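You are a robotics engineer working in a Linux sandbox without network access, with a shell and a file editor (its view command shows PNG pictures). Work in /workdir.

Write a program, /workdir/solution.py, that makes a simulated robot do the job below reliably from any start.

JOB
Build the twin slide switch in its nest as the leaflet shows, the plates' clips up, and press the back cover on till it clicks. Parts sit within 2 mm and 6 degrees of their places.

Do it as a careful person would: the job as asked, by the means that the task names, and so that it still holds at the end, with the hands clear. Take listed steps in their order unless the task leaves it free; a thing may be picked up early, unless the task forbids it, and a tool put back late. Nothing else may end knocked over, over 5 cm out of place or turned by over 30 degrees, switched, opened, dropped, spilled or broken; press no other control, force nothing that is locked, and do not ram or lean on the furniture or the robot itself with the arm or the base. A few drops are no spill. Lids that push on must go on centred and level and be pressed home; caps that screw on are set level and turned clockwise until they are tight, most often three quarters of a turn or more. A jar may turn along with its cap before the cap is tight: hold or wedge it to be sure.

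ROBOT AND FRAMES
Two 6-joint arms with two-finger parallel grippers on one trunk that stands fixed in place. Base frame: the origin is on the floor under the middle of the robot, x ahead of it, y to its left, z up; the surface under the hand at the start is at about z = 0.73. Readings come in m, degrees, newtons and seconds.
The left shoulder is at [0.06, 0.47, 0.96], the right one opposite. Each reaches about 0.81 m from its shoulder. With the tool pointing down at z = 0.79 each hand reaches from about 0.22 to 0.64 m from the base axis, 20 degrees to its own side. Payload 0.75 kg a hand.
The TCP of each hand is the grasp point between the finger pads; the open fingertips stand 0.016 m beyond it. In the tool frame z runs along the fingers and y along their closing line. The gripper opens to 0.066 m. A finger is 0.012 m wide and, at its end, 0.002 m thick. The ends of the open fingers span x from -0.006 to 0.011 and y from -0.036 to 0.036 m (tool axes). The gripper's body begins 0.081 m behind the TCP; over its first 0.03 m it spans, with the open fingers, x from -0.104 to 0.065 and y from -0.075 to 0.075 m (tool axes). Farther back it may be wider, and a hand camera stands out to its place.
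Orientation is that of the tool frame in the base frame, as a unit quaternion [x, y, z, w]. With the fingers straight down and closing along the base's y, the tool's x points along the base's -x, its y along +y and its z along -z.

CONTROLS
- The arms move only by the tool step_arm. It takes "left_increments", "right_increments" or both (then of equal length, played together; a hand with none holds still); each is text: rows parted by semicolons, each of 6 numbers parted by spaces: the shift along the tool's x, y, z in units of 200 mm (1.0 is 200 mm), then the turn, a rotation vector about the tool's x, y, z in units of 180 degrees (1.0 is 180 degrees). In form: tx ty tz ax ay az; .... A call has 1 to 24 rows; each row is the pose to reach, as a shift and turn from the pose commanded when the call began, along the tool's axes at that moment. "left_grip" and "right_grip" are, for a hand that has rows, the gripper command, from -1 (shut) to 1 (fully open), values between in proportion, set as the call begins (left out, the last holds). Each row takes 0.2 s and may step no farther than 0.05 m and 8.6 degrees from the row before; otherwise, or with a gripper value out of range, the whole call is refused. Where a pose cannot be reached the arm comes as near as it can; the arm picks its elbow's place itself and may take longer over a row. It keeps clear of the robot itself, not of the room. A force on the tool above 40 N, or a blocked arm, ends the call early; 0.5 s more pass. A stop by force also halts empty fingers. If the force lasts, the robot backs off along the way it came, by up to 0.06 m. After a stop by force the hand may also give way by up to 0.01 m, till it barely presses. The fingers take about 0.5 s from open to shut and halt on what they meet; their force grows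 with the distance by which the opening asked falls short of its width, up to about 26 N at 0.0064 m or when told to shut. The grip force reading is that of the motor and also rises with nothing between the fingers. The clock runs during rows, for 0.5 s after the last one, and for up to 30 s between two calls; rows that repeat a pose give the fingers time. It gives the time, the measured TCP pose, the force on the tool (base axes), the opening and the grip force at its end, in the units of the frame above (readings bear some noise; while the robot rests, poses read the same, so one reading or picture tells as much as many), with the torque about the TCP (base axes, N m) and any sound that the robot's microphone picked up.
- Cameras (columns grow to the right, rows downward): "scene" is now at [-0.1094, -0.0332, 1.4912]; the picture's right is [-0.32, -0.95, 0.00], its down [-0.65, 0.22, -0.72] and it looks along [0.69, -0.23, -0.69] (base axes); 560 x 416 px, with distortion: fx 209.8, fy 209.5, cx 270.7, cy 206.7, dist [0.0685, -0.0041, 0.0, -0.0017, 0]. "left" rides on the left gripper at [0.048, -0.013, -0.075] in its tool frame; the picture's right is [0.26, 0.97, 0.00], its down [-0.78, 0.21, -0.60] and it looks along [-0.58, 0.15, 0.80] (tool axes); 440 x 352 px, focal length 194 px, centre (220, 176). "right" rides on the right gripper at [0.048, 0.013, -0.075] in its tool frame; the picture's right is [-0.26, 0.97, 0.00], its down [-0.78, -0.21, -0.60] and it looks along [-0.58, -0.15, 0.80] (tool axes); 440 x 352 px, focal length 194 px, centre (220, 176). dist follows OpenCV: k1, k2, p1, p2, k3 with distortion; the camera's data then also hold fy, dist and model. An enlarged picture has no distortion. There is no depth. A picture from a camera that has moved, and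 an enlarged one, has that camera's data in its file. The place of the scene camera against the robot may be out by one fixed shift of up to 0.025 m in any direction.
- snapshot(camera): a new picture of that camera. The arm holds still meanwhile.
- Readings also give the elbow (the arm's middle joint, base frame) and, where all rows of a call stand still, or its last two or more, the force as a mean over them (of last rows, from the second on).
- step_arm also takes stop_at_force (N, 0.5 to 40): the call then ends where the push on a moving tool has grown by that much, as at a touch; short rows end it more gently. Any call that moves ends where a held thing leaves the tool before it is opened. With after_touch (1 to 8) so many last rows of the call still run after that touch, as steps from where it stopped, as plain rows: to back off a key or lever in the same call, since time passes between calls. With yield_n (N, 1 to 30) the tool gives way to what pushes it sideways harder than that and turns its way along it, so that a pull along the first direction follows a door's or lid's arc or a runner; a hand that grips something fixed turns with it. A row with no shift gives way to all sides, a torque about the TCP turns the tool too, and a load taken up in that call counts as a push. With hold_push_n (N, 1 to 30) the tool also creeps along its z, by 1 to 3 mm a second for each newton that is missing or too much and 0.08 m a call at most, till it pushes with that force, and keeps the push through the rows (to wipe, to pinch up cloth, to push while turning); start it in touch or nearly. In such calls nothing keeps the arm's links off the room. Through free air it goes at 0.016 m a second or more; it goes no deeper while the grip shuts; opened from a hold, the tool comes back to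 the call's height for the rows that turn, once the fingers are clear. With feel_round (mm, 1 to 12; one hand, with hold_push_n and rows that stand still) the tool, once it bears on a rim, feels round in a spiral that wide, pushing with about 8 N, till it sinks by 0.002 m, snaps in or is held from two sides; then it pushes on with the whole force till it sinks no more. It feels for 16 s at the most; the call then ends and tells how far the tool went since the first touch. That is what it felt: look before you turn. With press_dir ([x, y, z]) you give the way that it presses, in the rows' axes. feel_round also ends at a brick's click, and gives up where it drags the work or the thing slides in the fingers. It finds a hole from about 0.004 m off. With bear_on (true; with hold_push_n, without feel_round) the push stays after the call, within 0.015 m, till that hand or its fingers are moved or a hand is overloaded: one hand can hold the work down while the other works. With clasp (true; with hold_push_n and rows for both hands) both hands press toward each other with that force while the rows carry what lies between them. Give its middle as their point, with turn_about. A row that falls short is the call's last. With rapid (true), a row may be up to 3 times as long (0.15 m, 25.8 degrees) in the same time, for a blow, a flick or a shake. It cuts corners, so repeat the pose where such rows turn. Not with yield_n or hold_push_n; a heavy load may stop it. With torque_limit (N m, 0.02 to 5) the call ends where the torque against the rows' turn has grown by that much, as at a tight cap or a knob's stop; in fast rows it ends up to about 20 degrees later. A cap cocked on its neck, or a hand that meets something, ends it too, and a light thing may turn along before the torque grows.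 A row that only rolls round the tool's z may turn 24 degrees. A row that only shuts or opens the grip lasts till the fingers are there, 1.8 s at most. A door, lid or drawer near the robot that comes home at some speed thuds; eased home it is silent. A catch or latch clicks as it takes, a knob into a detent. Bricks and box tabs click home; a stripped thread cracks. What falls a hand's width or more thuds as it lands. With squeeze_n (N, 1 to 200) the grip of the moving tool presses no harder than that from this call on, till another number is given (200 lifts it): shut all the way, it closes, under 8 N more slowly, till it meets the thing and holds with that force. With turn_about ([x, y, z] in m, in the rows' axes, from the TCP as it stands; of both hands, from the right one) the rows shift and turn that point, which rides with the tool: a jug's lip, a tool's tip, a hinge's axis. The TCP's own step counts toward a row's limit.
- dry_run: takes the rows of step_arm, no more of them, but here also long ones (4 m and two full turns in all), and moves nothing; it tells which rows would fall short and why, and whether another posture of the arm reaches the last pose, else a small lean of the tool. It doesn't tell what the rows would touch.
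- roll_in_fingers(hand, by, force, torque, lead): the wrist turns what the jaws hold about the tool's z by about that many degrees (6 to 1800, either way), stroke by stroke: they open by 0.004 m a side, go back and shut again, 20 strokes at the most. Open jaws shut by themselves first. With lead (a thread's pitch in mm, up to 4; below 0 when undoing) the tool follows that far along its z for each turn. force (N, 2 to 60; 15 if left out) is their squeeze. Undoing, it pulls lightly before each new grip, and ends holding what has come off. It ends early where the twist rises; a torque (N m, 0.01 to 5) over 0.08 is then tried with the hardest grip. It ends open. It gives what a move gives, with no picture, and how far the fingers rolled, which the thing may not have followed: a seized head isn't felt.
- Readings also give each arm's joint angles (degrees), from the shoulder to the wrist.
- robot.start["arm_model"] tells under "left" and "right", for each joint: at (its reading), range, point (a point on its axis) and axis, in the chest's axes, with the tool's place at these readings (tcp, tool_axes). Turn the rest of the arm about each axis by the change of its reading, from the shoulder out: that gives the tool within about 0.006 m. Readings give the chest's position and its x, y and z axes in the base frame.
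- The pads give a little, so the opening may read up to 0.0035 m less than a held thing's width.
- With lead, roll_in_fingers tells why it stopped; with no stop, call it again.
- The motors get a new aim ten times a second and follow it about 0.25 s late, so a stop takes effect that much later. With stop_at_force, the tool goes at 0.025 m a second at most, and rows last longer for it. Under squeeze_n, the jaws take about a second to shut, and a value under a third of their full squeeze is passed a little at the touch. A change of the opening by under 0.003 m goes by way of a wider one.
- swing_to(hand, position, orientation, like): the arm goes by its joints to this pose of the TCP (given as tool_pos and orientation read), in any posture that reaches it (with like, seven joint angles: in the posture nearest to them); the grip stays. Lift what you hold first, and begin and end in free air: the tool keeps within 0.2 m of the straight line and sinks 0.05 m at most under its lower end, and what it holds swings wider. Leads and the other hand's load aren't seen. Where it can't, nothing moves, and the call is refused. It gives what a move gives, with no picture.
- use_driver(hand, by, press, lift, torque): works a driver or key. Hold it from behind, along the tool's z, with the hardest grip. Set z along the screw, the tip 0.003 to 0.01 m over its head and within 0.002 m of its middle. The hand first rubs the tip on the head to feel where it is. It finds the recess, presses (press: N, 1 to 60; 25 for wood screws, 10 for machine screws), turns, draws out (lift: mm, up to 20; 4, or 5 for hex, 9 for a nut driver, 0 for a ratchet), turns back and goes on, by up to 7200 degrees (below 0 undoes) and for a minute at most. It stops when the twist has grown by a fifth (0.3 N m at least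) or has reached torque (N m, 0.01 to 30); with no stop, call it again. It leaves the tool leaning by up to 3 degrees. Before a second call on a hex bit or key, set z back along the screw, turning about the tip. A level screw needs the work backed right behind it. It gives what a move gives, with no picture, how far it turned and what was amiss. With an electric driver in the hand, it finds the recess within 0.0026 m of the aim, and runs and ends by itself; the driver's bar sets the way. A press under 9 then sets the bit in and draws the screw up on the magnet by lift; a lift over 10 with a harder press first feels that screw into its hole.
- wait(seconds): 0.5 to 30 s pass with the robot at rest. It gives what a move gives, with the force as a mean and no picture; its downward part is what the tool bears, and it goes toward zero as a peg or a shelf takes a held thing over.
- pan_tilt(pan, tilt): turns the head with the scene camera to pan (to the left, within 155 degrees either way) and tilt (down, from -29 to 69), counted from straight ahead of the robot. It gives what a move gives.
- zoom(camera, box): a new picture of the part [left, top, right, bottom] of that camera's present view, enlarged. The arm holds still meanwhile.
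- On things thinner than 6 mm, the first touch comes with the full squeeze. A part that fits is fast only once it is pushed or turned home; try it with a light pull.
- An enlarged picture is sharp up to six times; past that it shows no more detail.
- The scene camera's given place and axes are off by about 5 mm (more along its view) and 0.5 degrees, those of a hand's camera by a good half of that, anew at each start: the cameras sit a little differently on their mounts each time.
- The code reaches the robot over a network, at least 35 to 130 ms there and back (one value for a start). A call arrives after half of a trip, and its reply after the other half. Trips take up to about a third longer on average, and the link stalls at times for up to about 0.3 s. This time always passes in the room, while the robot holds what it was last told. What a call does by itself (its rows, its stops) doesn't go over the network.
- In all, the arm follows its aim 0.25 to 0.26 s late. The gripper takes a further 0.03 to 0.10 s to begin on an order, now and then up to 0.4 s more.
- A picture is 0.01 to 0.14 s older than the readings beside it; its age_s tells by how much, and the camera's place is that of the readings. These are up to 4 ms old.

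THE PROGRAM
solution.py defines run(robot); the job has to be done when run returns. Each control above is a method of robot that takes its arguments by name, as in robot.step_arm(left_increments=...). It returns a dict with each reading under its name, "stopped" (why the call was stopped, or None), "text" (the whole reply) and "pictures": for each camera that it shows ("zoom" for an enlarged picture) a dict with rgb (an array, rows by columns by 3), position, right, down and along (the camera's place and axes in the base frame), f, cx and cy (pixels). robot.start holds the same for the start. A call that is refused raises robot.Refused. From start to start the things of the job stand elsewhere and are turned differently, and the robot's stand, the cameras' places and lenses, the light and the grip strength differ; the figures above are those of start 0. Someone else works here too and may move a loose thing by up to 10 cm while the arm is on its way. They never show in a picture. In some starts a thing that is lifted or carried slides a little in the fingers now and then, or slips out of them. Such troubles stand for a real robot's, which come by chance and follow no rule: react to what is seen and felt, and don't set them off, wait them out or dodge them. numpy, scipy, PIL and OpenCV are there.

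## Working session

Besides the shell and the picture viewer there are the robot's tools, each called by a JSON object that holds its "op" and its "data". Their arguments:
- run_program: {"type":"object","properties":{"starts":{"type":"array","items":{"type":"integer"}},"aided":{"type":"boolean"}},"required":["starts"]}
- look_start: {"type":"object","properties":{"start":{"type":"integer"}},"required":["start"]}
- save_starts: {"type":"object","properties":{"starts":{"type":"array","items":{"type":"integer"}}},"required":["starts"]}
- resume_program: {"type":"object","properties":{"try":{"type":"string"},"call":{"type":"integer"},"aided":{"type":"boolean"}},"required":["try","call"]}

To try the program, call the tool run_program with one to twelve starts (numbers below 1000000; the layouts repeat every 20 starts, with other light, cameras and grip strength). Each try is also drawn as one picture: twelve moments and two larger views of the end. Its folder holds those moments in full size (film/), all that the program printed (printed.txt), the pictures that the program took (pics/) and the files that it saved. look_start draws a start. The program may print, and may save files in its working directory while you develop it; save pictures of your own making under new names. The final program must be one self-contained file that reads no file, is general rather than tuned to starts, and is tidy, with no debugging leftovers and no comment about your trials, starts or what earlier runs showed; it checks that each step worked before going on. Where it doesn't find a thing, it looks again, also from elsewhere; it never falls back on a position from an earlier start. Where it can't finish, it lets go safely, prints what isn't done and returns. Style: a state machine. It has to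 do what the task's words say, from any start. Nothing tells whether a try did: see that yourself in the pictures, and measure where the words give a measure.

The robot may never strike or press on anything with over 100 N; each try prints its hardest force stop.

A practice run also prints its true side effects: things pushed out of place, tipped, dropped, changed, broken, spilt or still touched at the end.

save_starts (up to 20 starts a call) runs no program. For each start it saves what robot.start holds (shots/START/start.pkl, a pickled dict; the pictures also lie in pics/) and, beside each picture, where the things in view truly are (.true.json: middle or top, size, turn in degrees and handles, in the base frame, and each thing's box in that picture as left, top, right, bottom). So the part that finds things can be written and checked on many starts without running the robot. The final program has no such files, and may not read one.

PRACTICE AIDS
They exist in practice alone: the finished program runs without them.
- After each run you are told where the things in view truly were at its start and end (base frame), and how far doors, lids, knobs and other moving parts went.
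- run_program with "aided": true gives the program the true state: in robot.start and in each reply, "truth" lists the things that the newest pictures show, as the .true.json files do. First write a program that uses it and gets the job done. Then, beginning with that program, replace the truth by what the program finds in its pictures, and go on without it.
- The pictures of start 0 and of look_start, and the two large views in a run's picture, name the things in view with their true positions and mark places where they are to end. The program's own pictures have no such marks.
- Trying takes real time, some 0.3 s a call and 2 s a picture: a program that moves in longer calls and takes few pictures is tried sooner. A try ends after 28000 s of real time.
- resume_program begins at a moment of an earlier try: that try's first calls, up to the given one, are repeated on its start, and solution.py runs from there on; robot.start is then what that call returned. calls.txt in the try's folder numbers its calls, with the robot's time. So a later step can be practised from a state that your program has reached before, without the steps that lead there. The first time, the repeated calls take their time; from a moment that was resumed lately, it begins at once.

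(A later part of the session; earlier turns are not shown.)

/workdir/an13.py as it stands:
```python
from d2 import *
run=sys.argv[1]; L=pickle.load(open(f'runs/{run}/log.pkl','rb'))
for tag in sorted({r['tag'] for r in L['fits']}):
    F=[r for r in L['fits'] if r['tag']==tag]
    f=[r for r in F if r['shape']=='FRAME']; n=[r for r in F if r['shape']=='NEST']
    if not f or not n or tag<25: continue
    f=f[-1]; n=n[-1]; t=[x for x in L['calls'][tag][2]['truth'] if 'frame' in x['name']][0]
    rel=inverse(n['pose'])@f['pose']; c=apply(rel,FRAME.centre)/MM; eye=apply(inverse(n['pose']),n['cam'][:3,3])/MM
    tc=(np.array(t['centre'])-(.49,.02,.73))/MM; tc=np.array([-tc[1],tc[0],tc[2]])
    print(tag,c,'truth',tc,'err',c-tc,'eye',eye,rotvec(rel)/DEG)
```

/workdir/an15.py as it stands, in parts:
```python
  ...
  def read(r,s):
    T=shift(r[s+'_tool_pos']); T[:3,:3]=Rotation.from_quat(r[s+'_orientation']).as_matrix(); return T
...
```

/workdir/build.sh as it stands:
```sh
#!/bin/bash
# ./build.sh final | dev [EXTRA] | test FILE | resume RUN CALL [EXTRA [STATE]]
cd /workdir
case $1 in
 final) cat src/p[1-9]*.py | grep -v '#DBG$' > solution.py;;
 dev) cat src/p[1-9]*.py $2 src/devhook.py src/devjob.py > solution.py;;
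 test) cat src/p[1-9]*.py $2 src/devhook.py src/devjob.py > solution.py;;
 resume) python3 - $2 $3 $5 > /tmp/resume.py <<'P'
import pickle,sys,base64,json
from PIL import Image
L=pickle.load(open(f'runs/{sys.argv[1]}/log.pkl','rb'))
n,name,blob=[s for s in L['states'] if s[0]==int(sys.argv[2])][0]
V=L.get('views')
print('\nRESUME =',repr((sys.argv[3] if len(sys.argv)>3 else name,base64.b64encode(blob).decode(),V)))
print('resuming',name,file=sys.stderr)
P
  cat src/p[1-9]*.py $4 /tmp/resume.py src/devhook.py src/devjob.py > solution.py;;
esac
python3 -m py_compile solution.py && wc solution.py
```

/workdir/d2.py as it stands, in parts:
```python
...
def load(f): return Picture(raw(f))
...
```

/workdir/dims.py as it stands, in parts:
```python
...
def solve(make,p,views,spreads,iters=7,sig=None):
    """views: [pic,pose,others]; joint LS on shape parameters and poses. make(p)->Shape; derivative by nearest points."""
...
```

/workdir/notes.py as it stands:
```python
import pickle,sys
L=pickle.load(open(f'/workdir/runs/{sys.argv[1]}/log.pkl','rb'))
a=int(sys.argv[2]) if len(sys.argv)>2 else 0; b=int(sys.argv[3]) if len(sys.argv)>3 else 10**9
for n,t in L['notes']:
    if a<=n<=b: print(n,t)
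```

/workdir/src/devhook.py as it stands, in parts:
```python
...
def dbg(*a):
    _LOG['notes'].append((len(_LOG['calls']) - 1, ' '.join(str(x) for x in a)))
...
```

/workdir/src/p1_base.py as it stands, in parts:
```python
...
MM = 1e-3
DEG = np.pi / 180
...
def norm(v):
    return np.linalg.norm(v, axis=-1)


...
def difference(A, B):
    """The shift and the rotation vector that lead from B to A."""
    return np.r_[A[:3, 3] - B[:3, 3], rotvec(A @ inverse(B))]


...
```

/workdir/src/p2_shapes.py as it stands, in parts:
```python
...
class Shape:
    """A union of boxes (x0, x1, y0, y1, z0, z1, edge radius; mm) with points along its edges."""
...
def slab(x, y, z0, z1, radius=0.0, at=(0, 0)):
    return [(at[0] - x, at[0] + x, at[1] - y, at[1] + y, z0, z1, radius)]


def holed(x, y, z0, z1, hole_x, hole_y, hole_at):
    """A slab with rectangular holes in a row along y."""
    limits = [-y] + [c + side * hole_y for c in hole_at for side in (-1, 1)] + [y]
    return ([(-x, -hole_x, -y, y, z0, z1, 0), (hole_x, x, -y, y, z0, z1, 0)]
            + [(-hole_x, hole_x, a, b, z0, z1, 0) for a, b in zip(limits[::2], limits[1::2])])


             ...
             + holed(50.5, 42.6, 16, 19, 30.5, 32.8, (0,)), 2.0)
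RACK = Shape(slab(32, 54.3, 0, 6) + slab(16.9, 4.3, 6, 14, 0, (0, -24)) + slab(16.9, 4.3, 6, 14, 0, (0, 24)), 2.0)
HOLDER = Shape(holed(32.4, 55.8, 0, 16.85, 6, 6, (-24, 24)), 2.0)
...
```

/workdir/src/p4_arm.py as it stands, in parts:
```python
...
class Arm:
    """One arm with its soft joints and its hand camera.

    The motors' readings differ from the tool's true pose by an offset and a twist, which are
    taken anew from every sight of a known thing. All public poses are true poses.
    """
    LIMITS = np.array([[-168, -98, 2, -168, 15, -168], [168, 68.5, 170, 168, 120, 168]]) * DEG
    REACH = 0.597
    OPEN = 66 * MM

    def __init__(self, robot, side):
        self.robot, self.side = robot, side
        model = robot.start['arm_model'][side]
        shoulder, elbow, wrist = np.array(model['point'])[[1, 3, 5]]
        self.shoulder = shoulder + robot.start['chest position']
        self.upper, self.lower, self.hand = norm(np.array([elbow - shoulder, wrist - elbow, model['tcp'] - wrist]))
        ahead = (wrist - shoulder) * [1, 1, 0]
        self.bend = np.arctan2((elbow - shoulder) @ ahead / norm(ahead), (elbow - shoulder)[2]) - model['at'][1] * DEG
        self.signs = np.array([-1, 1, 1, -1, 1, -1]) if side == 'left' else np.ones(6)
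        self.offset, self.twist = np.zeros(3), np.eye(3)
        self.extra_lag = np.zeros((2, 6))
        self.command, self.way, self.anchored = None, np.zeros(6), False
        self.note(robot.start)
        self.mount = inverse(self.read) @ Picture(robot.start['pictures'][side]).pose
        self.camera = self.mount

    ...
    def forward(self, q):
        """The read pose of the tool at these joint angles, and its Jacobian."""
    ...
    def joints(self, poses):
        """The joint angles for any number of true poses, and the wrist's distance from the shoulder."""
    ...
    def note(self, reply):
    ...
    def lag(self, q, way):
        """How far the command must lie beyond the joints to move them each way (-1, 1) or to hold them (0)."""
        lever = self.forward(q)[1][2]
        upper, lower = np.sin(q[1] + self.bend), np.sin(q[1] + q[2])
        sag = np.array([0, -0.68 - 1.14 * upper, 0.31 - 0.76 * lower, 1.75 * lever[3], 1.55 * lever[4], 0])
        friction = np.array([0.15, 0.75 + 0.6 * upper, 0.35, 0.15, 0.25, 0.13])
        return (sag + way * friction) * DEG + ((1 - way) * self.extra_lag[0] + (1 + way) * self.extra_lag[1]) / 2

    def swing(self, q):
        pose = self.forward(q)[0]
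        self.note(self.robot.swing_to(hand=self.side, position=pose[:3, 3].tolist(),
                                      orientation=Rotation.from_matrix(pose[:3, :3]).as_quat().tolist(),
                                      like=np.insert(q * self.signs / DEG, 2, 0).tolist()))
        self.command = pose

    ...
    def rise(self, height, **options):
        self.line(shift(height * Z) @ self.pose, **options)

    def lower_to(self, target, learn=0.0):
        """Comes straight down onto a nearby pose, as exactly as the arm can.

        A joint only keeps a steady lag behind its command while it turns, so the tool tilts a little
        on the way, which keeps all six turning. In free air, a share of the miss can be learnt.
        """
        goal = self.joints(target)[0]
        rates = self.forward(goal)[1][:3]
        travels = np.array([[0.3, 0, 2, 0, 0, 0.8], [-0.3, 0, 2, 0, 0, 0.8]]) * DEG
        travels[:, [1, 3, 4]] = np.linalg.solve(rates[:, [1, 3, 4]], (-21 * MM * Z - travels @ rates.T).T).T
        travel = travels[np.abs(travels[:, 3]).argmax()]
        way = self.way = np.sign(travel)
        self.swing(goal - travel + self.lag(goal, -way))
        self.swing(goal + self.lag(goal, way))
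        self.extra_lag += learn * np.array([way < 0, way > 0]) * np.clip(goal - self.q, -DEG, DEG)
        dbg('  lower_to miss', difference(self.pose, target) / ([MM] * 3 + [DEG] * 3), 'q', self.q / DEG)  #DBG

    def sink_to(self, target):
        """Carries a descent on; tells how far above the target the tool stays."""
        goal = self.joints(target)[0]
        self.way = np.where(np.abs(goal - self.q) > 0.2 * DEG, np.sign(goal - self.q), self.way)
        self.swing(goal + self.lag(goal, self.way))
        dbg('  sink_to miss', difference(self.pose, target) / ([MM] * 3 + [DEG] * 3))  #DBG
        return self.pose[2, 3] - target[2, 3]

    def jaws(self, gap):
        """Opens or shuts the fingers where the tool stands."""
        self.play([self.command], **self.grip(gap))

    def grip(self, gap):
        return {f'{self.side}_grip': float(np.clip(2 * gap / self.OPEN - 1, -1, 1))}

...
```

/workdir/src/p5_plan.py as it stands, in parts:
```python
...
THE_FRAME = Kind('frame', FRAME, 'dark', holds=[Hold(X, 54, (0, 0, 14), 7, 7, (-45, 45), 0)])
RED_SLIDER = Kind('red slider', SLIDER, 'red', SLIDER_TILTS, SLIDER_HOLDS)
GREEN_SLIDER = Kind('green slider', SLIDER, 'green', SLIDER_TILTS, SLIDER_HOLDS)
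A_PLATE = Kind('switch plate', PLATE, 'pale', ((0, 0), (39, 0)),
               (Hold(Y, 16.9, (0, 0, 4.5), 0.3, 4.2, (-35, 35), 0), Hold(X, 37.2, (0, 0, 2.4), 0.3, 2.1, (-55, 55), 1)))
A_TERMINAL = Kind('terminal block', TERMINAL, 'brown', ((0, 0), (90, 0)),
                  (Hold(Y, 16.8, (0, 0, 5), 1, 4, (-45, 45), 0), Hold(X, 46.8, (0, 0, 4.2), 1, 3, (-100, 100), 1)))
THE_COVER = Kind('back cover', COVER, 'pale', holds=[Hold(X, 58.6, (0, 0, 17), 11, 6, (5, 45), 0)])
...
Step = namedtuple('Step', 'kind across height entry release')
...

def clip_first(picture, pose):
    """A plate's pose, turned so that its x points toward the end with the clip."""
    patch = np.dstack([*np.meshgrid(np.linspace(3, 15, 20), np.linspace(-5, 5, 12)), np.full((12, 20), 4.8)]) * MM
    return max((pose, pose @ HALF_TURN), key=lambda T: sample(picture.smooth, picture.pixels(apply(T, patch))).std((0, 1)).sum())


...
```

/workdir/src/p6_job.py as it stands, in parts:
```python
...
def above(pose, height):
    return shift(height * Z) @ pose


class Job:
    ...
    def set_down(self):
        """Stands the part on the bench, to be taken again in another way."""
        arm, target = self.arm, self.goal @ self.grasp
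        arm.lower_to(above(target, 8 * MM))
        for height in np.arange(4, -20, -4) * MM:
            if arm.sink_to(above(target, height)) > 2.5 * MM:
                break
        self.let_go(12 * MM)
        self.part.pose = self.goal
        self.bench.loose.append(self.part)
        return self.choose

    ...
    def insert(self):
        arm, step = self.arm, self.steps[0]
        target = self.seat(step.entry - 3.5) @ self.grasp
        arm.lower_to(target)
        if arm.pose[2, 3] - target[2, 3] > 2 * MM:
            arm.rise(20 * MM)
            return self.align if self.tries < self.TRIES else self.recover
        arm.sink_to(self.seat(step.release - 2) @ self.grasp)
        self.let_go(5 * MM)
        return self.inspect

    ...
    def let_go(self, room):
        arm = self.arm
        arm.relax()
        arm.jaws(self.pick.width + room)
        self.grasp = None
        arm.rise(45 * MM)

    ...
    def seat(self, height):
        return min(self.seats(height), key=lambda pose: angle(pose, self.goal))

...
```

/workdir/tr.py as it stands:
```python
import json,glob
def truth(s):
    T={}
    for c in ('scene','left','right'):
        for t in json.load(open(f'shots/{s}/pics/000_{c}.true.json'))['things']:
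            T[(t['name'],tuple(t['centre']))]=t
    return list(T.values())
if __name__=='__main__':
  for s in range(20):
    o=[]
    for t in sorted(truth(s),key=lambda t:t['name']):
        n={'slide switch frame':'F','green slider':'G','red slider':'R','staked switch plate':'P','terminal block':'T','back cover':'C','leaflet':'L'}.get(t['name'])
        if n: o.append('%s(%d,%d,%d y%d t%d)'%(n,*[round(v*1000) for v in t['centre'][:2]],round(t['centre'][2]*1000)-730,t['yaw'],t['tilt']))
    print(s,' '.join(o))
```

```bash
cd /workdir; python3 notes.py 022_start10 19 62 | cut -c1-170;  python3 notes.py 022_start3 19 62 | cut -c1-170; for r in 10 14; do python3 an13.py 022_start$r | head -8; done; cat > tt.py <<'E'
import pickle,numpy as np,sys
L=pickle.load(open(f'/workdir/runs/{sys.argv[1]}/log.pkl','rb')); a,b=int(sys.argv[2]),int(sys.argv[3]); name=sys.argv[4]; s=sys.argv[5] if len(sys.argv)>5 else 'left'
for n,c in enumerate(L['calls'][a:b+1],a):
    r=c[2]; t=[x for x in r.get('truth',[]) if name in x['name']]
    print(n,c[0],r.get(s+'_tool_pos',''),r.get(s+'_contact_force',''),r.get(s+'_finger_gap',''),r.get('time_s',''),[(x['centre'],x['yaw'],x['tilt']) for x in t])
E
python3 tt.py 022_start10 34 56 frame
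```

```text
21   found nes[503  23 740] rac[ 506 -104  737] hol[510 257 738] bac[ 571 -281  743] fra[367  74 740] ter[351 -97 739] ter[ 633 -131  739] red[479 121 742] gre[408 259 74
21 CHOOSE t=22
21   part frame pick cost 1.4 left lean 25 (on part 25) width 54 open 66 q [-58.  37. 103.  37.  23. 115.]
21 APPROACH t=22
25   located q 0.85 seen 1.00 [354.2  67.  739.5] yaw 62 tilt 1
25   anchor left moved [12.53  6.77  0.84  1.17  0.76  0.  ] offset [13.59  5.13  0.96] [1.17 0.76 0.  ]
25   pick cost 1.6 left lean 25 (on part 25) width 54 open 66 q [-59.  37. 105.  41.  20. 111.]
25 GRIP t=41
28   low look q 0.8125476149673034
28   anchor left moved [ 1.82  2.17  0.49 -0.92  0.17  0.42] offset [15.51  7.96  1.39] [0.25 0.94 0.41]
30   lower_to miss [ 0.43 -0.47  0.63 -0.22  0.21  0.43] q [-60.06  36.88 104.13  40.14  21.35 112.07]
31   gap 52.699999999999996 of 54.0
31 LIFT t=50
34   in hand q 0.76 moved [ 0.44  0.15  0.14  0.14 -0.5  -0.61] y -0.07 gap 52.7
34 CARRY t=54
35 ALIGN t=58
37   in hand q 0.74 moved [-0.05  0.02  0.18 -0.   -0.24  0.03] y -0.05 gap 52.7
37   fixture nest q 0.58 seen 0.30
37   anchor left moved [-1.87 -1.6   0.9  -0.93  0.22  2.62] offset [13.94  6.95  2.35] [-0.7   1.17  3.03]
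40   lower_to miss [ 0.33 -0.48  0.72 -0.18 -0.04  0.14] q [-53.68  57.25  56.29  26.6   52.03 115.61]
42   in hand q 0.73 moved [-0.02  0.06  0.16  0.29  0.18  0.19] y 0.01 gap 52.7
42   fixture nest q 0.63 seen 0.35
42   anchor left moved [ 0.05  0.21  0.1  -0.44  0.78 -0.14] offset [14.62  7.53  2.55] [-1.11  1.97  2.89]
42 INSERT t=64
44   lower_to miss [ 1.62 -1.73  4.64 -0.62 -0.39  0.01] q [-53.93  57.63  56.59  27.94  50.94 114.11]
45 ALIGN t=69
47   in hand q 0.75 moved [ 0.   -0.02 -0.06 -0.11 -0.54 -0.04] y -0.01 gap 52.7
47   fixture nest q 0.64 seen 0.37
47   anchor left moved [ 0.55  0.22  0.11 -0.06 -0.26 -0.06] offset [14.88  7.82  2.63] [-1.18  1.71  2.83]
50   lower_to miss [ 0.38 -0.6   0.56 -0.14  0.04  0.2 ] q [-54.09  57.37  56.37  27.82  52.09 114.29]
52   in hand q 0.75 moved [ 0.06  0.02 -0.12 -0.03  0.25 -0.03] y 0.01 gap 52.7
52   fixture nest q 0.63 seen 0.34
52   anchor left moved [-0.44 -0.08 -0.28  0.12  0.35  0.15] offset [14.71  7.63  2.41] [-1.05  2.05  2.98]
52 INSERT t=75
54   lower_to miss [ 1.25 -1.8   4.73 -0.32 -0.34 -0.04] q [-54.1   57.65  56.65  28.47  51.02 113.91]
55 ALIGN t=80
57   in hand q 0.74 moved [-0.08  0.01  0.11 -0.16 -0.81  0.02] y 0.02 gap 52.9
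57   fixture nest q 0.62 seen 0.36
57   anchor left moved [ 0.46 -0.27  0.35 -0.01 -0.77 -0.15] offset [14.31  7.39  2.68] [-1.08  1.28  2.83]
60   lower_to miss [ 0.01  0.69 -0.03  0.18  0.06 -0.02] q [-54.07  57.25  56.81  28.27  51.96 114.25]
62   in hand q 0.75 moved [ 0.    0.02 -0.03  0.14 -0.01  0.01] y 0.04 gap 52.9
62   fixture nest q 0.63 seen 0.34
62   anchor left moved [-0.04  0.08 -0.35 -0.09  0.61  0.05] offset [14.75  7.53  2.41] [-1.15  1.9   2.88]
62 INSERT t=86
19   found nes[499 -26 740] rac[ 502 -153  737] hol[504 209 738] bac[ 309 -163  743] fra[600 307 740] ter[409 -88 739] ter[ 512 -312  739] red[599 153 742] gre[515  87 74
19 CHOOSE t=20
19   part frame pick cost 5.3 left lean 0 (on part 0) width 54 open 66 q [-17.  59.  52.   0.  69.  13.]
19 APPROACH t=20
23   located q 0.79 seen 1.00 [591.1 296.8 739.5] yaw 62 tilt 1
23   anchor left moved [ 9.44 10.42  0.81 -0.9  -0.28 -0.  ] offset [ 9.03 11.72  0.72] [-0.9  -0.28 -0.  ]
23   pick cost 5.3 left lean 0 (on part 0) width 54 open 66 q [-19.  58.  54.   1.  68.   9.]
23 GRIP t=42
26   low look q 0.778557588639621
26   anchor left moved [ 0.37  0.05  0.43 -0.47  0.48  0.19] offset [ 9.79 12.17  1.12] [-1.37  0.2   0.19]
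28   lower_to miss [ 0.29 -0.32  1.22 -0.09  0.12 -0.03] q [-18.76  58.15  54.41   1.35  67.78   9.03]
29   gap 52.9 of 54.0
29 LIFT t=50
32   in hand q 0.64 moved [-0.65  0.03 -1.19 -0.11 -0.09 -0.13] y 0.20 gap 52.9
32 CARRY t=54
33 SET_DOWN t=59
35   lower_to miss [ 0.25 -0.26  1.   -0.23 -0.21  0.18] q [-62.07  55.25  58.67   0.81  67.21  27.79]
36   sink_to miss [-0.25  0.04 -0.4   0.18 -0.13 -0.14]
37   sink_to miss [ 0.55 -2.76  2.   -0.39 -0.37 -0.14]
38   sink_to miss [ 0.15 -2.66  3.8  -0.55 -0.37 -0.06]
41 CHOOSE t=68
41   part frame pick cost 0.7 right lean 15 (on part 15) width 54 open 66 q [ 57.  43.  87.  13.  38. 137.]
41 APPROACH t=68
47   located q 0.62 seen 1.00 [326.9  -6.1 735.1] yaw -5 tilt 4
47   anchor right moved [ 3.33  6.76  5.16  3.73 -1.09  0.  ] offset [10.76 12.99  5.26] [ 3.73 -1.09  0.  ]
47   pick cost 1.0 right lean 15 (on part 15) width 54 open 66 q [ 58.  45.  84.   9.  42. 147.]
47 GRIP t=86
50   low look q 0.6902768467736586
50   anchor right moved [-1.69  3.06 -2.99 -1.99 -1.21  0.86] offset [ 8.26 17.39  2.25] [ 1.75 -2.27  0.92]
52   lower_to miss [ 0.81  0.97  2.03  0.5  -0.18  0.01] q [ 56.59  43.24  86.34  12.51  40.   143.51]
53   gap 52.9 of 54.0
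53 LIFT t=95
56   in hand q 0.55 moved [ 0.38  0.97 -0.67  0.96 -2.06  0.3 ] y 0.21 gap 52.9
56 CARRY t=99
58 ALIGN t=110
60   in hand q 0.66 moved [-0.62 -0.28 -0.4  -1.24  3.55 -0.31] y -0.07 gap 52.9
60   fixture nest q 0.58 seen 0.30
60   anchor right moved [ -0.99 -11.96   1.88  -2.49   0.69   2.96] offset [8.62 8.1  4.65] [-0.68 -1.52  3.91]
37 [ 0.65 -2.6  51.75] truth [ 1. -2. 50.] err [-0.35 -0.6   1.75] eye [-15.38  -0.19 152.48] [   1.27   -0.88 -177.53]
42 [ 0.11  0.82 32.99] truth [-0.  1. 32.] err [ 0.11 -0.18  0.99] eye [-15.49   3.97 133.93] [ -0.4    0.7  179.84]
47 [ 1.82  1.47 49.95] truth [ 2.  1. 49.] err [-0.18  0.47  0.95] eye [-14.17   2.89 150.81] [   0.93   -0.05 -179.9 ]
52 [-0.33 -0.48 31.11] truth [-0. -1. 30.] err [-0.33  0.52  1.11] eye [-15.01   1.58 132.03] [  -0.18   -0.23 -179.95]
57 [ 3.38  1.18 50.21] truth [ 3.  1. 49.] err [0.38 0.18 1.21] eye [-12.29   1.12 151.14] [ -0.9   -0.47 179.69]
62 [-0.55 -0.11 32.24] truth [-0.  0. 31.] err [-0.55 -0.11  1.24] eye [-14.78   1.51 133.35] [  0.6    1.07 179.87]
67 [ 0.96  1.16 49.09] truth [ 1.  1. 48.] err [-0.04  0.16  1.09] eye [-13.94   0.47 150.05] [   0.41    0.08 -179.98]
72 [ 0.09 -0.35 32.24] truth [-0.  0. 31.] err [ 0.09 -0.35  1.24] eye [-14.79  -1.27 133.18] [  0.02  -0.29 180.  ]
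58 [ 3.05 -0.9  53.6 ] truth [ 3.  1. 51.] err [ 0.05 -1.9   2.6 ] eye [ -6.55   8.8  149.92] [   0.81    3.02 -179.95]
63 [ 0.48  2.05 31.66] truth [ 1.  2. 31.] err [-0.52  0.05  0.66] eye [ -8.13  18.14 127.21] [   0.31   -3.1  -179.95]
68 [ 0.96  1.65 53.15] truth [ 1.  2. 52.] err [-0.04 -0.35  1.15] eye [ -8.63  13.59 149.13] [ -1.13   0.28 179.73]
73 [ 0.11  0.49 31.75] truth [-0.  0. 31.] err [0.11 0.49 0.75] eye [ -8.03  12.88 127.79] [  0.22   0.84 179.94]
78 [ 2.79  2.36 54.04] truth [ 3.  2. 53.] err [-0.21  0.36  1.04] eye [ -6.07  13.3  150.13] [ -0.85   0.49 179.99]
83 [ 0.75 -0.63 30.81] truth [ 1. -1. 30.] err [-0.25  0.37  0.81] eye [ -7.4   10.12 126.87] [  0.41   0.2  179.55]
88 [ 1.48  2.44 51.21] truth [ 2.  2. 50.] err [-0.52  0.44  1.21] eye [ -6.97  12.07 147.37] [ -0.29   0.79 180.  ]
93 [-0.65 -0.48 31.07] truth [-0. -1. 30.] err [-0.65  0.52  1.07] eye [ -8.35   8.78 127.12] [  0.77  -0.06 179.59]
34 zoom     [([0.355, 0.07, 0.796], 65.0, 0)]
35 step_arm [0.4789, 0.015, 0.7921] [6.6, -11.4, -1.9] 0.0527 57.7 [([0.488, 0.019, 0.78], 92.0, 1)]
36 wait [0.4789, 0.0151, 0.7921] [7.5, -10.9, -2.2] 0.0527 58.9 [([0.488, 0.019, 0.78], 92.0, 1)]
37 zoom     [([0.488, 0.019, 0.78], 92.0, 1)]
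38 step_arm [0.4822, 0.0159, 0.7923] [-0.6, 1.8, -1.9] 0.0527 61.5 [([0.491, 0.02, 0.781], 90.0, 0)]
39 swing_to [0.4815, 0.0151, 0.8004] [-5.2, 5.1, -5.6] 0.0527 62.4 [([0.49, 0.019, 0.789], 93.0, 2)]
40 swing_to [0.4817, 0.0154, 0.7743] [3.1, -3.9, 3.1] 0.0527 63.2 [([0.491, 0.019, 0.763], 90.0, 0)]
41 wait [0.4816, 0.0154, 0.7733] [3.2, -3.7, 3.7] 0.0527 64.3 [([0.491, 0.02, 0.762], 90.0, 0)]
42 zoom     [([0.491, 0.02, 0.762], 90.0, 0)]
43 swing_to [0.4796, 0.0156, 0.786] [-1.2, 2.2, -6.4] 0.0527 65.7 [([0.488, 0.02, 0.774], 94.0, 2)]
44 swing_to [0.4823, 0.0137, 0.7707] [3.9, -5.9, 8.6] 0.0527 66.6 [([0.492, 0.018, 0.759], 90.0, 1)]
45 step_arm [0.4818, 0.0135, 0.7899] [0.5, -1.2, -2.5] 0.0527 68.6 [([0.491, 0.018, 0.778], 90.0, 0)]
46 wait [0.4818, 0.0134, 0.79] [1.9, -2.0, -0.9] 0.0527 69.8 [([0.491, 0.018, 0.779], 90.0, 0)]
47 zoom     [([0.491, 0.018, 0.779], 90.0, 0)]
48 step_arm [0.4786, 0.0144, 0.79] [8.6, -12.8, -3.1] 0.0527 72.2 [([0.488, 0.019, 0.779], 90.0, 0)]
49 swing_to [0.4801, 0.0151, 0.7974] [-2.7, 4.5, -6.3] 0.0527 73.1 [([0.489, 0.02, 0.786], 94.0, 2)]
50 swing_to [0.4807, 0.0145, 0.7739] [3.4, -3.6, 3.5] 0.0527 74.0 [([0.49, 0.019, 0.762], 90.0, 0)]
51 wait [0.4801, 0.0156, 0.7713] [5.1, -5.9, 2.7] 0.0527 75.0 [([0.489, 0.02, 0.76], 90.0, 0)]
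52 zoom     [([0.489, 0.02, 0.76], 90.0, 0)]
53 swing_to [0.4794, 0.0158, 0.7856] [-2.0, 1.8, -5.9] 0.0527 76.7 [([0.488, 0.02, 0.774], 94.0, 2)]
54 swing_to [0.4818, 0.0135, 0.7707] [3.5, -5.2, 9.1] 0.0527 77.6 [([0.491, 0.018, 0.759], 90.0, 0)]
55 step_arm [0.4821, 0.0124, 0.7901] [3.2, -5.3, -0.6] 0.0529 79.6 [([0.492, 0.017, 0.779], 90.0, 0)]
56 wait [0.4819, 0.0123, 0.7901] [1.4, -2.9, -1.8] 0.0529 80.8 [([0.491, 0.017, 0.779], 90.0, 0)]
```

```bash
cd /workdir; cat > an16.py <<'E'
from d2 import *
import re
for run in sys.argv[1:]:
  L=pickle.load(open(f'runs/{run}/log.pkl','rb')); C=L['calls']; print(run)
  for n,t in L['notes']:
    if 'lower_to miss' in t:
        s=C[n][1]['hand']; m=np.array(t.split('[')[1].split(']')[0].split(),float)
        p=np.array(C[n][2][s+'_tool_pos']); r=(p-(0.06,.47 if s=='left' else -.47,0))*[1,1,0]; r/=norm(r); B=np.array([r,np.cross(Z,r),Z])
        if C[n+1][0]=='wait':
            d=(np.array(C[n+1][2][s+'_tool_pos'])-p)/MM; dq=np.delete(np.array(C[n+1][2][s+'_joint angles'])-C[n][2][s+'_joint angles'],2)
            print(n,s,'end',B@m[:3],'settled',B@(m[:3]+d),'dq',dq,'dur %.1f'%(C[n][2]['time_s']-C[n-1][2]['time_s']))
        elif C[n+1][0]=='step_arm' : print(n,s,'   ins',B@m[:3],m[3:])
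E
python3 an16.py 022_start10 022_start3 | head -70
```

```text
022_start10
30 left    ins [0.63 0.08 0.63] [-0.22  0.21  0.43]
40 left end [ 0.58 -0.08  0.72] settled [ 0.51 -0.16 -0.28] dq [ 0.   0.   0.1 -0.2 -0.1  0. ] dur 0.8
44 left    ins [2.37 0.01 4.64] [-0.62 -0.39  0.01]
50 left end [ 0.7  -0.13  0.56] settled [-0.52  0.18 -2.04] dq [ 0.   0.   0.5 -0.3 -0.4  0. ] dur 0.9
54 left    ins [ 2.17 -0.3   4.73] [-0.32 -0.34 -0.04]
60 left end [-0.5   0.48 -0.03] settled [-0.55 -0.02 -0.73] dq [ 0.1  0.   0.1 -0.2  0.   0. ] dur 0.9
64 left    ins [1.74 0.08 4.73] [-0.31 -0.5  -0.04]
70 left end [ 0.13 -0.32 -0.02] settled [-0.08 -0.4  -1.12] dq [ 0.1  0.1  0.2 -0.2 -0.2  0. ] dur 0.9
74 left    ins [ 2.   -0.2   5.02] [-0.38 -0.05  0.15]
94 left    ins [-0.09 -0.02  0.67] [ 0.06 -0.26 -0.32]
105 left end [-0.26 -0.1   0.64] settled [-0.11 -0.24 -0.96] dq [ 0.   0.1  0.1 -0.1 -0.2  0. ] dur 0.9
109 left    ins [ 2.26 -0.07  4.75] [-0.06 -0.55 -0.17]
115 left end [ 0.16 -0.21 -0.1 ] settled [-0.35 -0.02 -2.1 ] dq [ 0.   0.1  0.  -0.1  0.  -0.1] dur 0.9
119 left    ins [2.04 0.24 4.64] [-0.29 -0.77  0.08]
125 left end [ 0.17 -0.3  -0.17] settled [-0.47 -0.4  -2.27] dq [ 0.   0.   0.4 -0.1 -0.5  0. ] dur 0.9
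129 left    ins [1.44 0.15 4.58] [-0.53 -0.38  0.31]
135 left end [ 0.22 -0.13  0.44] settled [-0.21 -0.15 -1.06] dq [ 0.   0.   0.3 -0.1 -0.2  0. ] dur 0.9
139 left    ins [1.52 0.72 4.17] [-0.12 -0.38  0.01]
159 left    ins [-1.08  0.55  0.32] [ 0.17 -0.42 -0.06]
170 left end [-0.33  0.54 -0.22] settled [-0.68  0.46 -1.52] dq [ 0.   0.1  0.1 -0.1 -0.2  0. ] dur 0.9
174 left    ins [1.25 0.6  4.1 ] [-0.06 -0.25  0.11]
180 left end [-0.18  0.38 -0.14] settled [-0.04  0.38 -1.64] dq [ 0.   0.2  0.  -0.2 -0.1 -0.2] dur 0.9
184 left    ins [2.24 0.37 4.71] [-0.48 -0.51 -0.14]
190 left end [ 0.3  -0.77 -0.25] settled [-0.19 -0.86 -1.15] dq [ 0.   0.1  0.  -0.1 -0.1 -0.1] dur 0.9
194 left    ins [2.19 0.21 5.  ] [-0.29 -0.24  0.03]
022_start3
28 left    ins [ 0.38 -0.21  1.22] [-0.09  0.12 -0.03]
52 right    ins [ 1.25 -0.21  2.03] [ 0.5  -0.18  0.01]
63 right end [1.33 0.07 1.57] settled [1.12 0.   1.07] dq [0.1 0.  0.1 0.  0.  0. ] dur 1.0
67 right    ins [ 1.26 -0.21  4.73] [ 0.42 -0.02 -0.01]
73 right end [0.   0.14 0.92] settled [-0.28  0.29  0.02] dq [ 0.1  0.1  0.1  0.  -0.1  0. ] dur 0.8
77 right    ins [ 1.91 -0.38  4.54] [ 0.2  -0.41  0.08]
83 right end [ 0.66 -0.23  0.89] settled [ 0.31 -0.02 -0.51] dq [ 0.   0.   0.3  0.  -0.2  0.1] dur 0.8
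87 right    ins [ 1.74 -0.25  4.26] [ 0.37 -0.31  0.02]
93 right end [-0.36  0.03 -0.43] settled [-0.72 -0.18 -1.83] dq [ 0.   0.   0.2  0.  -0.2  0. ] dur 0.8
97 right    ins [ 1.24 -0.48  4.34] [ 0.24 -0.43  0.14]
117 right    ins [-0.06  0.65  0.65] [-0.18  0.17  0.37]
128 right end [ 0.26  0.18 -0.24] settled [-0.03  0.18 -1.14] dq [ 0.   0.1  0.1 -0.1 -0.2  0. ] dur 0.8
132 right    ins [ 2.02 -0.28  4.88] [ 0.21 -0.38 -0.26]
138 right end [-0.07  0.32  0.44] settled [-0.    0.39 -0.96] dq [ 0.   0.1  0.1 -0.1 -0.2  0. ] dur 0.8
142 right    ins [ 1.46 -0.69  4.28] [ 0.08 -0.36  0.15]
148 right end [-0.22 -0.37  0.05] settled [-0.65 -0.23 -1.25] dq [ 0.   0.1  0.2 -0.1 -0.2  0.1] dur 0.9
152 right    ins [1.93 0.14 4.33] [ 0.23 -0.08 -0.11]
158 right end [ 0.07  0.23 -0.2 ] settled [-0.56  0.59 -1.6 ] dq [ 0.1  0.   0.3 -0.1 -0.2  0. ] dur 0.8
162 right    ins [ 0.76 -0.07  2.1 ] [ 0.37 -0.18  0.12]
180 right    ins [0.16 0.06 1.01] [-0.14 -0.26  0.39]
```

```bash
cd /workdir; python3 - <<'E'
s=open('src/p4_arm.py').read()
a=s.index("    def lower_to("); b=s.index("    def jaws")
s=s[:a]+'''    def lower_to(self, target, learn=0.0):
        """Comes straight down onto a nearby pose, as exactly as the arm can.

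        A joint only keeps a steady lag behind its command while it turns, so all six are kept turning,
        the quick wrist joints as little as that allows. In free air, a share of the miss can be learnt.
        """
        self.aim = self.joints(target)[0]
        rates = self.forward(self.aim)[1]
        travels = np.array([(yaw, 0, elbow, 0, 0, 0) for yaw in (-0.4, -0.25, 0.25, 0.4) for elbow in np.arange(-4, -1.1, 0.2)]) * DEG
        travels[:, [1, 3, 4]] = np.linalg.solve(rates[:3, [1, 3, 4]], (-self.RUN_UP * Z - travels @ rates[:3].T).T).T
        wrist = np.abs(travels[:, 3:5]) / DEG
        travel = self.travel = travels[np.argmin(norm(wrist) + 4 * np.maximum(0.7 - wrist, 0).sum(1) - 0.1 * travels[:, 2] / DEG)]
        roll = rates[5] @ travel / -rates[5, 5]
        travel[5] = np.copysign(max(abs(roll), 0.6 * DEG), roll)
        way = np.sign(travel)
        self.swing(self.aim - travel + self.lag(self.aim, -way))
        self.swing(self.aim + self.lag(self.aim, way))
        if learn:
            dbg('  swing end', difference(self.pose, target) / ([MM] * 3 + [DEG] * 3))  #DBG
            self.note(self.robot.wait(seconds=0.5))
            self.extra_lag += learn * np.array([way < 0, way > 0]) * np.clip(self.aim - self.q, -DEG, DEG)
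        dbg('  lower_to miss', difference(self.pose, target) / ([MM] * 3 + [DEG] * 3), 'q', np.round(self.q / DEG), 'travel', travel / DEG)  #DBG

    def sink(self, depth):
        """Carries the last descent on; tells how far above its aim the tool stays."""
        self.aim = self.aim + self.travel * depth / self.RUN_UP
        self.swing(self.aim + self.lag(self.aim, np.sign(self.travel)))
        dbg('  sink miss', difference(self.read, self.forward(self.aim)[0]) / ([MM] * 3 + [DEG] * 3))  #DBG
        return self.read[2, 3] - self.forward(self.aim)[0][2, 3]

'''+s[b:]
s=s.replace("    OPEN = 66 * MM\n","    OPEN = 66 * MM\n    RUN_UP = 21 * MM\n").replace("self.command, self.way, self.anchored = None, np.zeros(6), False","self.command = self.aim = self.travel = None\n        self.anchored = False")
open('src/p4_arm.py','w').write(s)
s=open('src/p2_shapes.py').read()
a=s.index('NEST = '); b=s.index('RACK = Shape')
s=s[:a]+'''NEST = Shape(slab(50.05, 42.2, 0, 3.3) + holed(50.05, 42.2, 3.3, 15.8, 15.3, 26.15, (0,))
             + holed(50.05, 42.2, 15.8, 18.8, 30.3, 32.45, (0,)), 2.0)
'''+s[b:]
open('src/p2_shapes.py','w').write(s)
s=open('src/p5_plan.py').read()
a=s.index('STEPS = '); b=s.index('def clip_first')
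s=s[:a]+'''STEPS = (Step(THE_FRAME, 0, 15.8, 18.8, 15.8),
         Step(RED_SLIDER, 18, 5.45, 22.4, 11), Step(GREEN_SLIDER, -18, 5.45, 22.4, 11),
         Step(A_PLATE, 18, 26.8, 36.4, 26.8), Step(A_PLATE, -18, 26.8, 36.4, 26.8),
         Step(A_TERMINAL, 18, 31.6, 36.4, 31.6), Step(A_TERMINAL, -18, 31.6, 36.4, 31.6),
         Step(THE_COVER, 0, 19.5, 36.4, 24))


'''+s[b:]
open('src/p5_plan.py','w').write(s)
s=open('src/p6_job.py').read()
a=s.index("        target = self.seat(step.entry - 3.5)"); b=s.index("        self.let_go(5 * MM)")
s=s[:a]+'''        arm.lower_to(self.seat(step.entry - 1) @ self.grasp)
        if arm.sink(4 * MM) > 3.4 * MM:
            arm.rise(20 * MM)
            return self.align if self.tries < self.TRIES else self.recover
        if step.release < step.entry - 4:
            arm.sink((step.entry - step.release - 3) * MM)
'''+s[b:]
s=s.replace("""        for height in np.arange(4, -20, -4) * MM:
            if arm.sink_to(above(target, height)) > 2.5 * MM:""","""        for _ in range(7):
            if arm.sink(4 * MM) > 2.5 * MM:""")
open('src/p6_job.py','w').write(s)
E
./build.sh dev
```

```text
 1337  8876 70739 solution.py
```

{"op": "run_program", "data": {"starts": [10,14,3], "aided": true}}

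```text
start 10: the program ran to its end; ended at 630 s after 397 calls; force stops 0; side effects: none; picture: runs/023_start10/film.png
truly, at the start (base frame, m): slide switch frame middle [0.356, 0.07, 0.74], turned 65.0 degrees; green slider middle [0.395, 0.251, 0.742], turned -99.0 degrees; red slider middle [0.465, 0.116, 0.742], turned -77.0 degrees; staked switch plate middle [0.471, -0.105, 0.746], turned -90.0 degrees; terminal block middle [0.619, -0.131, 0.739], turned 12.0 degrees; staked switch plate middle [0.519, -0.105, 0.746], turned -90.0 degrees; terminal block middle [0.341, -0.098, 0.739], turned -150.0 degrees; back cover middle [0.56, -0.28, 0.742], turned -71.0 degrees; nest insert middle [0.465, -0.395, 0.737], turned -94.0 degrees; guide pillar middle [0.65, -0.34, 0.78], turned -90.0 degrees
truly, at the end (base frame, m): slide switch frame middle [0.49, 0.02, 0.756], turned 90.0 degrees; green slider middle [0.472, 0.021, 0.748], turned -90.0 degrees; red slider middle [0.508, 0.02, 0.748], turned -91.0 degrees; staked switch plate middle [0.507, 0.019, 0.76], turned -91.0 degrees; terminal block middle [0.472, 0.02, 0.772], turned 89.0 degrees; terminal block middle [0.507, 0.02, 0.772], turned 90.0 degrees; back cover middle [0.49, 0.02, 0.764], turned -91.0 degrees; die spring middle [0.46, -0.695, 0.752], turned -90.0 degrees; nest insert middle [0.465, -0.395, 0.737], turned -94.0 degrees; die spring middle [0.46, -0.76, 0.752], turned -90.0 degrees

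start 14: the program ran to its end; ended at 941 s after 603 calls; force stops 1, the hardest at 40 N; side effects: sl cover is still touched; picture: runs/023_start14/film.png
truly, at the start (base frame, m): slide switch frame middle [0.571, 0.126, 0.74], turned 164.0 degrees; green slider middle [0.548, 0.382, 0.742], turned 85.0 degrees; red slider middle [0.354, 0.179, 0.742], turned 119.0 degrees; staked switch plate middle [0.471, -0.105, 0.746], turned -90.0 degrees; terminal block middle [0.585, -0.23, 0.739], turned 151.0 degrees; staked switch plate middle [0.519, -0.105, 0.746], turned -90.0 degrees; terminal block middle [0.402, 0.054, 0.739], turned -35.0 degrees; back cover middle [0.351, -0.231, 0.742], turned -23.0 degrees; nest insert middle [0.465, -0.395, 0.737], turned -94.0 degrees
truly, at the end (base frame, m): slide switch frame middle [0.491, 0.02, 0.756], turned -90.0 degrees; green slider middle [0.473, 0.018, 0.748], turned 90.0 degrees; red slider middle [0.509, 0.023, 0.748], turned -90.0 degrees; staked switch plate middle [0.473, 0.018, 0.76], turned -89.0 degrees; terminal block middle [0.472, 0.02, 0.772], turned -90.0 degrees; staked switch plate middle [0.508, 0.023, 0.76], turned -90.0 degrees; terminal block middle [0.509, 0.021, 0.772], turned -90.0 degrees; back cover middle [0.33, 0.008, 0.773], turned 0.0 degrees; leaflet middle [0.766, -0.077, 0.863], turned -95.0 degrees
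the fingers missed the terminal block
the fingers missed the terminal block
the hand camera cannot make out the nest
REFUSED swing_to it found no way there; nothing moved
it found no way there; nothing moved
REFUSED swing_to it found no way there; nothing moved
it found no way there; nothing moved
Not done: back cover

start 3: the program ran to its end; ended at 783 s after 490 calls; force stops 3, the hardest at 43 N; side effects: sl plate1 is still touched; picture: runs/023_start3/film.png
truly, at the start (base frame, m): slide switch frame middle [0.59, 0.296, 0.74], turned -119.0 degrees; green slider middle [0.505, 0.08, 0.742], turned -33.0 degrees; red slider middle [0.588, 0.145, 0.742], turned 111.0 degrees; staked switch plate middle [0.47, -0.148, 0.746], turned -83.0 degrees; terminal block middle [0.504, -0.312, 0.739], turned -156.0 degrees; staked switch plate middle [0.519, -0.162, 0.746], turned -88.0 degrees; terminal block middle [0.402, -0.091, 0.739], turned -66.0 degrees; back cover middle [0.304, -0.165, 0.742], turned 137.0 degrees; nest insert middle [0.465, -0.445, 0.737], turned -94.0 degrees; guide pillar middle [0.65, -0.39, 0.78], turned -90.0 degrees; guide pillar middle [0.65, -0.43, 0.78], turned -90.0 degrees
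truly, at the end (base frame, m): slide switch frame middle [0.491, -0.03, 0.756], turned 90.0 degrees; green slider middle [0.472, -0.029, 0.749], turned 91.0 degrees; red slider middle [0.509, -0.027, 0.762], turned -90.0 degrees; staked switch plate middle [0.47, -0.148, 0.746], turned -83.0 degrees; terminal block middle [0.504, -0.312, 0.739], turned -156.0 degrees; staked switch plate middle [0.323, -0.004, 0.733], turned -180.0 degrees; terminal block middle [0.402, -0.091, 0.739], turned -66.0 degrees; back cover middle [0.304, -0.165, 0.742], turned 137.0 degrees
REFUSED swing_to it found no way there; nothing moved
it found no way there; nothing moved
REFUSED swing_to it found no way there; nothing moved
it found no way there; nothing moved
REFUSED swing_to it found no way there; nothing moved
it found no way there; nothing moved
the fingers missed the red slider
the right arm was stopped: stopped in row 1 (right hand): the force on the tool passed its limit at 40 N (the readings are from after the stop); the commanded pose is now the measured one
the right arm was stopped: stopped in row 1 (right hand): the force on the tool passed its limit at 43 N (the readings are from after the stop); the commanded pose is now the measured one
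REFUSED swing_to it found no way there; nothing moved
it found no way there; nothing moved
Not done: switch plate, switch plate, terminal block, terminal block, back cover
```

```bash
cd /workdir; cat > brief.py <<'E'
import pickle,sys,re
L=pickle.load(open(f'/workdir/runs/{sys.argv[1]}/log.pkl','rb'))
a=int(sys.argv[2]) if len(sys.argv)>2 else 0; b=int(sys.argv[3]) if len(sys.argv)>3 else 10**9
o=''
for n,t in L['notes']:
    if not a<=n<=b: continue
    t=re.sub(r' +',' ',t).replace('[ ','[').replace(' ]',']')
    if re.match(r'[A-Z_]+ t=',t): o+=('\n' if t.startswith(('CHOOSE','SURVEY')) else ' ')+'%d:%s'%(n,t.split()[0][:5].lower())
    elif t.startswith(' part'): o+='(%s %s)'%(t.split(' pick')[0][6:],' '.join(t.split('cost ')[1].split()[:4]).replace(' lean',''))
    elif t.startswith((' SEATED','TROUBLE',' PRESS',' FELT')): o+=' {'+t.strip()[:95]+'}'
    elif t.startswith(' located'): o+='(q'+t.split()[2]+')'
    elif t.startswith(' sink miss'): o+='[%.1f]'%float(t.split('[')[1].split()[2])
print(o)
E
python3 brief.py 023_start10; python3 brief.py 023_start14;  python3 brief.py 023_start3
```

```text
 0:prepa
6:surve
21:choos(frame 1.4 left 25) 21:appro(q0.85) 25:grip 31:lift 34:carry 35:align 43:inser[2.4] 49:inspe {SEATED frame q 0.68 [0.23 0.32 1.52 -0.42 -2.97 -0.52]}
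51:choos(red slider 3.1 left 20) 51:appro(q0.91) 55:grip 61:lift 64:carry 65:align 73:inser[1.6][2.4] 80:inspe {SEATED red slider q 0.85 [-0.98 0.87 3.05 0.86 2.42 -0.76]}
82:choos(green slider 1.4 left 15) 82:appro(q0.91) 85:grip 91:lift 94:carry 95:align 103:inser[-0.2][0.8] 110:inspe {SEATED green slider q 0.89 [-0.39 -1.28 1.54 -2.91 1.25 -0.3]}
112:choos(switch plate 7.4 right 0) 112:appro(q0.90) 118:grip 124:lift 127:carry 128:set_d[0.3][-0.4][0.7][4.8]
137:choos(switch plate 2.4 left 20) 137:appro(q0.91) 143:grip 149:lift 152:carry 153:align 161:inser[-0.3][3.5] 168:inspe {SEATED switch plate q 0.80 [1.36 1.19 5.39 -1.55 0.9 -0.1]}
170:choos(switch plate 3.3 right 20) 170:appro(q0.97) 176:grip 182:lift 185:carry 187:set_d[1.4][3.6]
194:choos(switch plate 1.2 left 15) 194:appro(q0.92) 200:grip 206:lift 209:carry 210:align 218:inser[0.4][5.3] 225:inspe {SEATED switch plate q 0.92 [0.37 0.03 1.18 -1.75 0.02 0.49]}
227:choos(terminal block 2.7 right 30) 227:appro(q0.00)
233:surve
241:choos(terminal block 2.7 right 30) 241:appro(q0.91) 245:grip 251:lift 254:carry 255:align 263:inser[2.4][4.1] 270:inspe {SEATED terminal block q 0.69 [-0.45 0.3 2.81 -0.63 0.9 0.08]}
272:choos(terminal block 1.7 right 25) 272:appro(q0.87) 277:grip 283:lift 286:carry 288:align 296:inser[6.1] 300:align 308:inser[6.3] 312:align 320:inser[5.6] 324:align 332:inser[2.9][4.5] 339:inspe {SEATED terminal block q 0.70 [-0.32 0.55 4.76 -0.13 0.39 -0.2]}
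341:choos(back cover 7.0 right 5) 341:appro(q0.90) 345:grip 351:lift 354:carry 355:set_d[0.9][2.6]
362:choos(back cover 2.9 left 15) 362:appro(q0.94) 368:grip 374:lift 377:carry 378:align 386:inser[2.3][2.9] 393:inspe {SEATED back cover q 0.91 [-1.85 0.13 1.7 0.16 0.02 0.61]} 395:finis
 0:prepa
6:surve
20:choos(frame 7.4 left 21) 20:appro(q0.03)
24:surve
35:choos(frame 1.0 left 20) 35:appro(q0.83) 39:grip 45:lift 48:carry 50:align 58:inser[2.0] 64:inspe {SEATED frame q 0.68 [0.59 0.41 0.64 -1.33 -1.41 -0.11]}
66:choos(red slider 3.5 left 20) 66:appro(q0.87) 69:grip 75:lift 78:carry 80:align 88:inser[1.4][3.2] 95:inspe {SEATED red slider q 0.87 [-0.09 0.17 -0.16 1.05 0.6 -0.11]}
97:choos(green slider 1.6 left 15) 97:appro(q0.83) 100:grip 106:lift 109:carry 110:align 118:inser[0.4][1.5] 125:inspe {SEATED green slider q 0.94 [-1.03 0.59 1.99 0.36 2.29 -0.01]}
127:choos(switch plate 8.5 right 10) 127:appro(q0.90) 133:grip 139:lift 142:carry 145:set_d[1.2][0.1][4.0]
153:choos(switch plate 3.3 left 20) 153:appro(q0.93) 159:grip 165:lift 168:carry 169:set_d[0.7][0.1][1.8][5.6]
178:choos(switch plate 4.0 left 25) 178:appro(q0.90) 181:grip 187:lift 190:carry 192:align 200:inser[0.3][4.3] 207:inspe {SEATED switch plate q 0.91 [0.66 0.36 0.38 -0.48 0.1 -0.09]}
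209:choos(switch plate 7.3 right 29) 209:appro(q0.97) 215:appro(q0.95) 218:grip 224:lift 227:carry 228:set_d[0.3][-0.0][0.1][2.4][6.3]
238:choos(switch plate 1.3 left 15) 238:appro(q0.92) 244:grip 250:lift 253:carry 255:align 263:inser[2.7][7.8] 270:inspe {SEATED switch plate q 0.88 [1.49 0.22 1.39 0.47 0.53 0.29]}
272:choos(terminal block 1.7 left 25) 272:appro(q0.88) 277:grip 283:lift 286:carry 288:align 296:inser[3.9] 300:align 308:inser[4.7] 312:align 320:inser[4.5] 324:align 332:inser[3.9] 336:recov 337:carry 339:set_d[29.3]
345:choos(terminal block 1.9 left 25) 345:appro(q0.93) 348:grip {TROUBLE the fingers missed the terminal block} 354:recov
357:surve
364:choos(terminal block 1.5 left 25) 364:appro(q0.92) 368:grip {TROUBLE the fingers missed the terminal block} 374:recov
377:surve
384:choos(terminal block 1.3 left 20) 384:appro(q0.89) 388:grip 394:lift 397:carry 399:align 407:inser[2.1][3.5] 414:inspe {SEATED terminal block q 0.74 [0.8 0.82 3.55 -0.47 -2.92 0.2]}
416:choos(terminal block 1.4 right 25) 416:appro(q0.86) 422:grip 428:lift 431:carry 433:align 441:inser[2.5][4.3] 448:inspe {SEATED terminal block q 0.79 [-0.37 0.72 2.26 4.23 0.36 -0.54]}
450:choos(back cover 7.8 right 5) 450:appro(q0.84) 454:grip 460:lift 463:carry 464:set_d[1.1][1.9][6.0]
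472:choos(back cover 3.6 left 20) 472:appro(q0.92) 478:grip 484:lift 487:carry 488:align 496:inser[14.4] 500:align {TROUBLE the hand camera cannot make out the nest} 502:recov 503:carry 504:align 512:inser[26.0] 516:recov 517:carry 518:set_d[-2.3][1.2][5.4]
526:choos(back cover 4.5 left 20) 526:appro(q0.82) 529:grip 535:lift 538:carry 539:align 547:inser {TROUBLE it found no way there; nothing moved} 547:recov 548:carry 549:align {TROUBLE it found no way there; nothing moved} 552:recov 553:carry 555:set_d[-6.6][-3.0][-0.4][3.8]
564:choos(back cover 104.1 right 5) 564:appro(q0.84) 570:grip 576:lift 579:carry 580:set_d[-0.6][1.7][4.0]
588:choos(back cover 104.1 right 5) 588:appro(q0.83) 591:grip 597:lift 600:carry 601:set_d
 0:prepa
6:surve
19:choos(frame 5.2 left 0) 19:appro(q0.78) 23:grip 29:lift 32:carry 33:set_d[-0.5][0.5][4.3]
41:choos(frame 0.7 right 15) 41:appro(q0.71) 47:grip 53:lift 56:carry 59:align 67:inser[8.2] 71:align 79:inser[1.9] 85:inspe {SEATED frame q 0.51 [0.59 0.8 1.61 -0.53 -0.84 -0.17]}
87:choos(red slider 6.9 left 20) 87:appro(q0.93) 93:grip 99:lift 102:carry 104:set_d {TROUBLE it found no way there; nothing moved} 106:recov 107:carry 108:set_d {TROUBLE it found no way there; nothing moved} 110:recov 111:carry 112:set_d {TROUBLE it found no way there; nothing moved} 114:recov 115:carry 116:set_d[2.8]
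122:choos(red slider 2.2 right 20) 122:appro(q0.65) 128:appro(q0.89) 132:appro(q0.87) 136:grip {TROUBLE the fingers missed the red slider} 142:recov
145:surve
155:choos(red slider 29.6 right 40) 155:appro(q0.85) 159:appro(q0.89) 164:grip 170:lift 173:carry 175:align 183:inser[2.5][4.1] 190:inspe {SEATED red slider q 0.57 [-1.71 0.03 -2.34 -0.82 2.52 -1.17]}
192:choos(green slider 5.4 left 10) 192:appro(q0.81) 198:grip 202:appro(q0.77) 205:grip 209:appro(q0.75) 212:grip 216:appro(q0.72) 219:grip 223:appro(q0.76) 226:grip 232:lift 235:carry 237:set_d[0.1][3.1]
244:choos(green slider 0.8 right 10) 244:appro(q0.79) 250:grip 256:lift 259:carry 260:align 268:inser[4.8] 272:align 280:inser[4.6] 284:align 292:inser[1.0][-1.2] 299:inspe {SEATED green slider q 0.88 [-0.01 -0.27 2.55 -0.55 -4.44 0.22]}
301:choos(switch plate 8.2 right 1) 301:appro(q0.92) 304:grip 310:lift 313:carry 314:set_d[-0.1][2.1][6.0]
322:choos(switch plate 1.4 right 15) 322:appro(q0.94) 325:grip {TROUBLE the right arm was stopped: stopped in row 1 (right hand): the force on the tool passed } 332:recov
335:surve
345:choos(switch plate 1.7 right 20) 345:appro(q0.94) 349:grip 355:lift 358:carry 359:align 367:inser[14.4] 371:align 379:inser[15.1] 383:align 391:inser[14.5] 395:align 403:inser[14.8] 407:recov 408:carry 410:set_d[-2.3][1.8][5.6]
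418:choos(switch plate 2.3 right 20) 418:appro(q0.93) 421:grip {TROUBLE the right arm was stopped: stopped in row 1 (right hand): the force on the tool passed } 428:recov
431:surve
441:choos(switch plate 1.9 right 20) 441:appro(q0.92) 445:grip 451:lift 454:carry 456:align 464:inser {TROUBLE it found no way there; nothing moved} 466:recov 467:carry 469:set_d[-4.2][-0.4][3.4]
477:choos(switch plate 2.5 right 20) 477:appro(q0.92) 480:grip 486:lift
```

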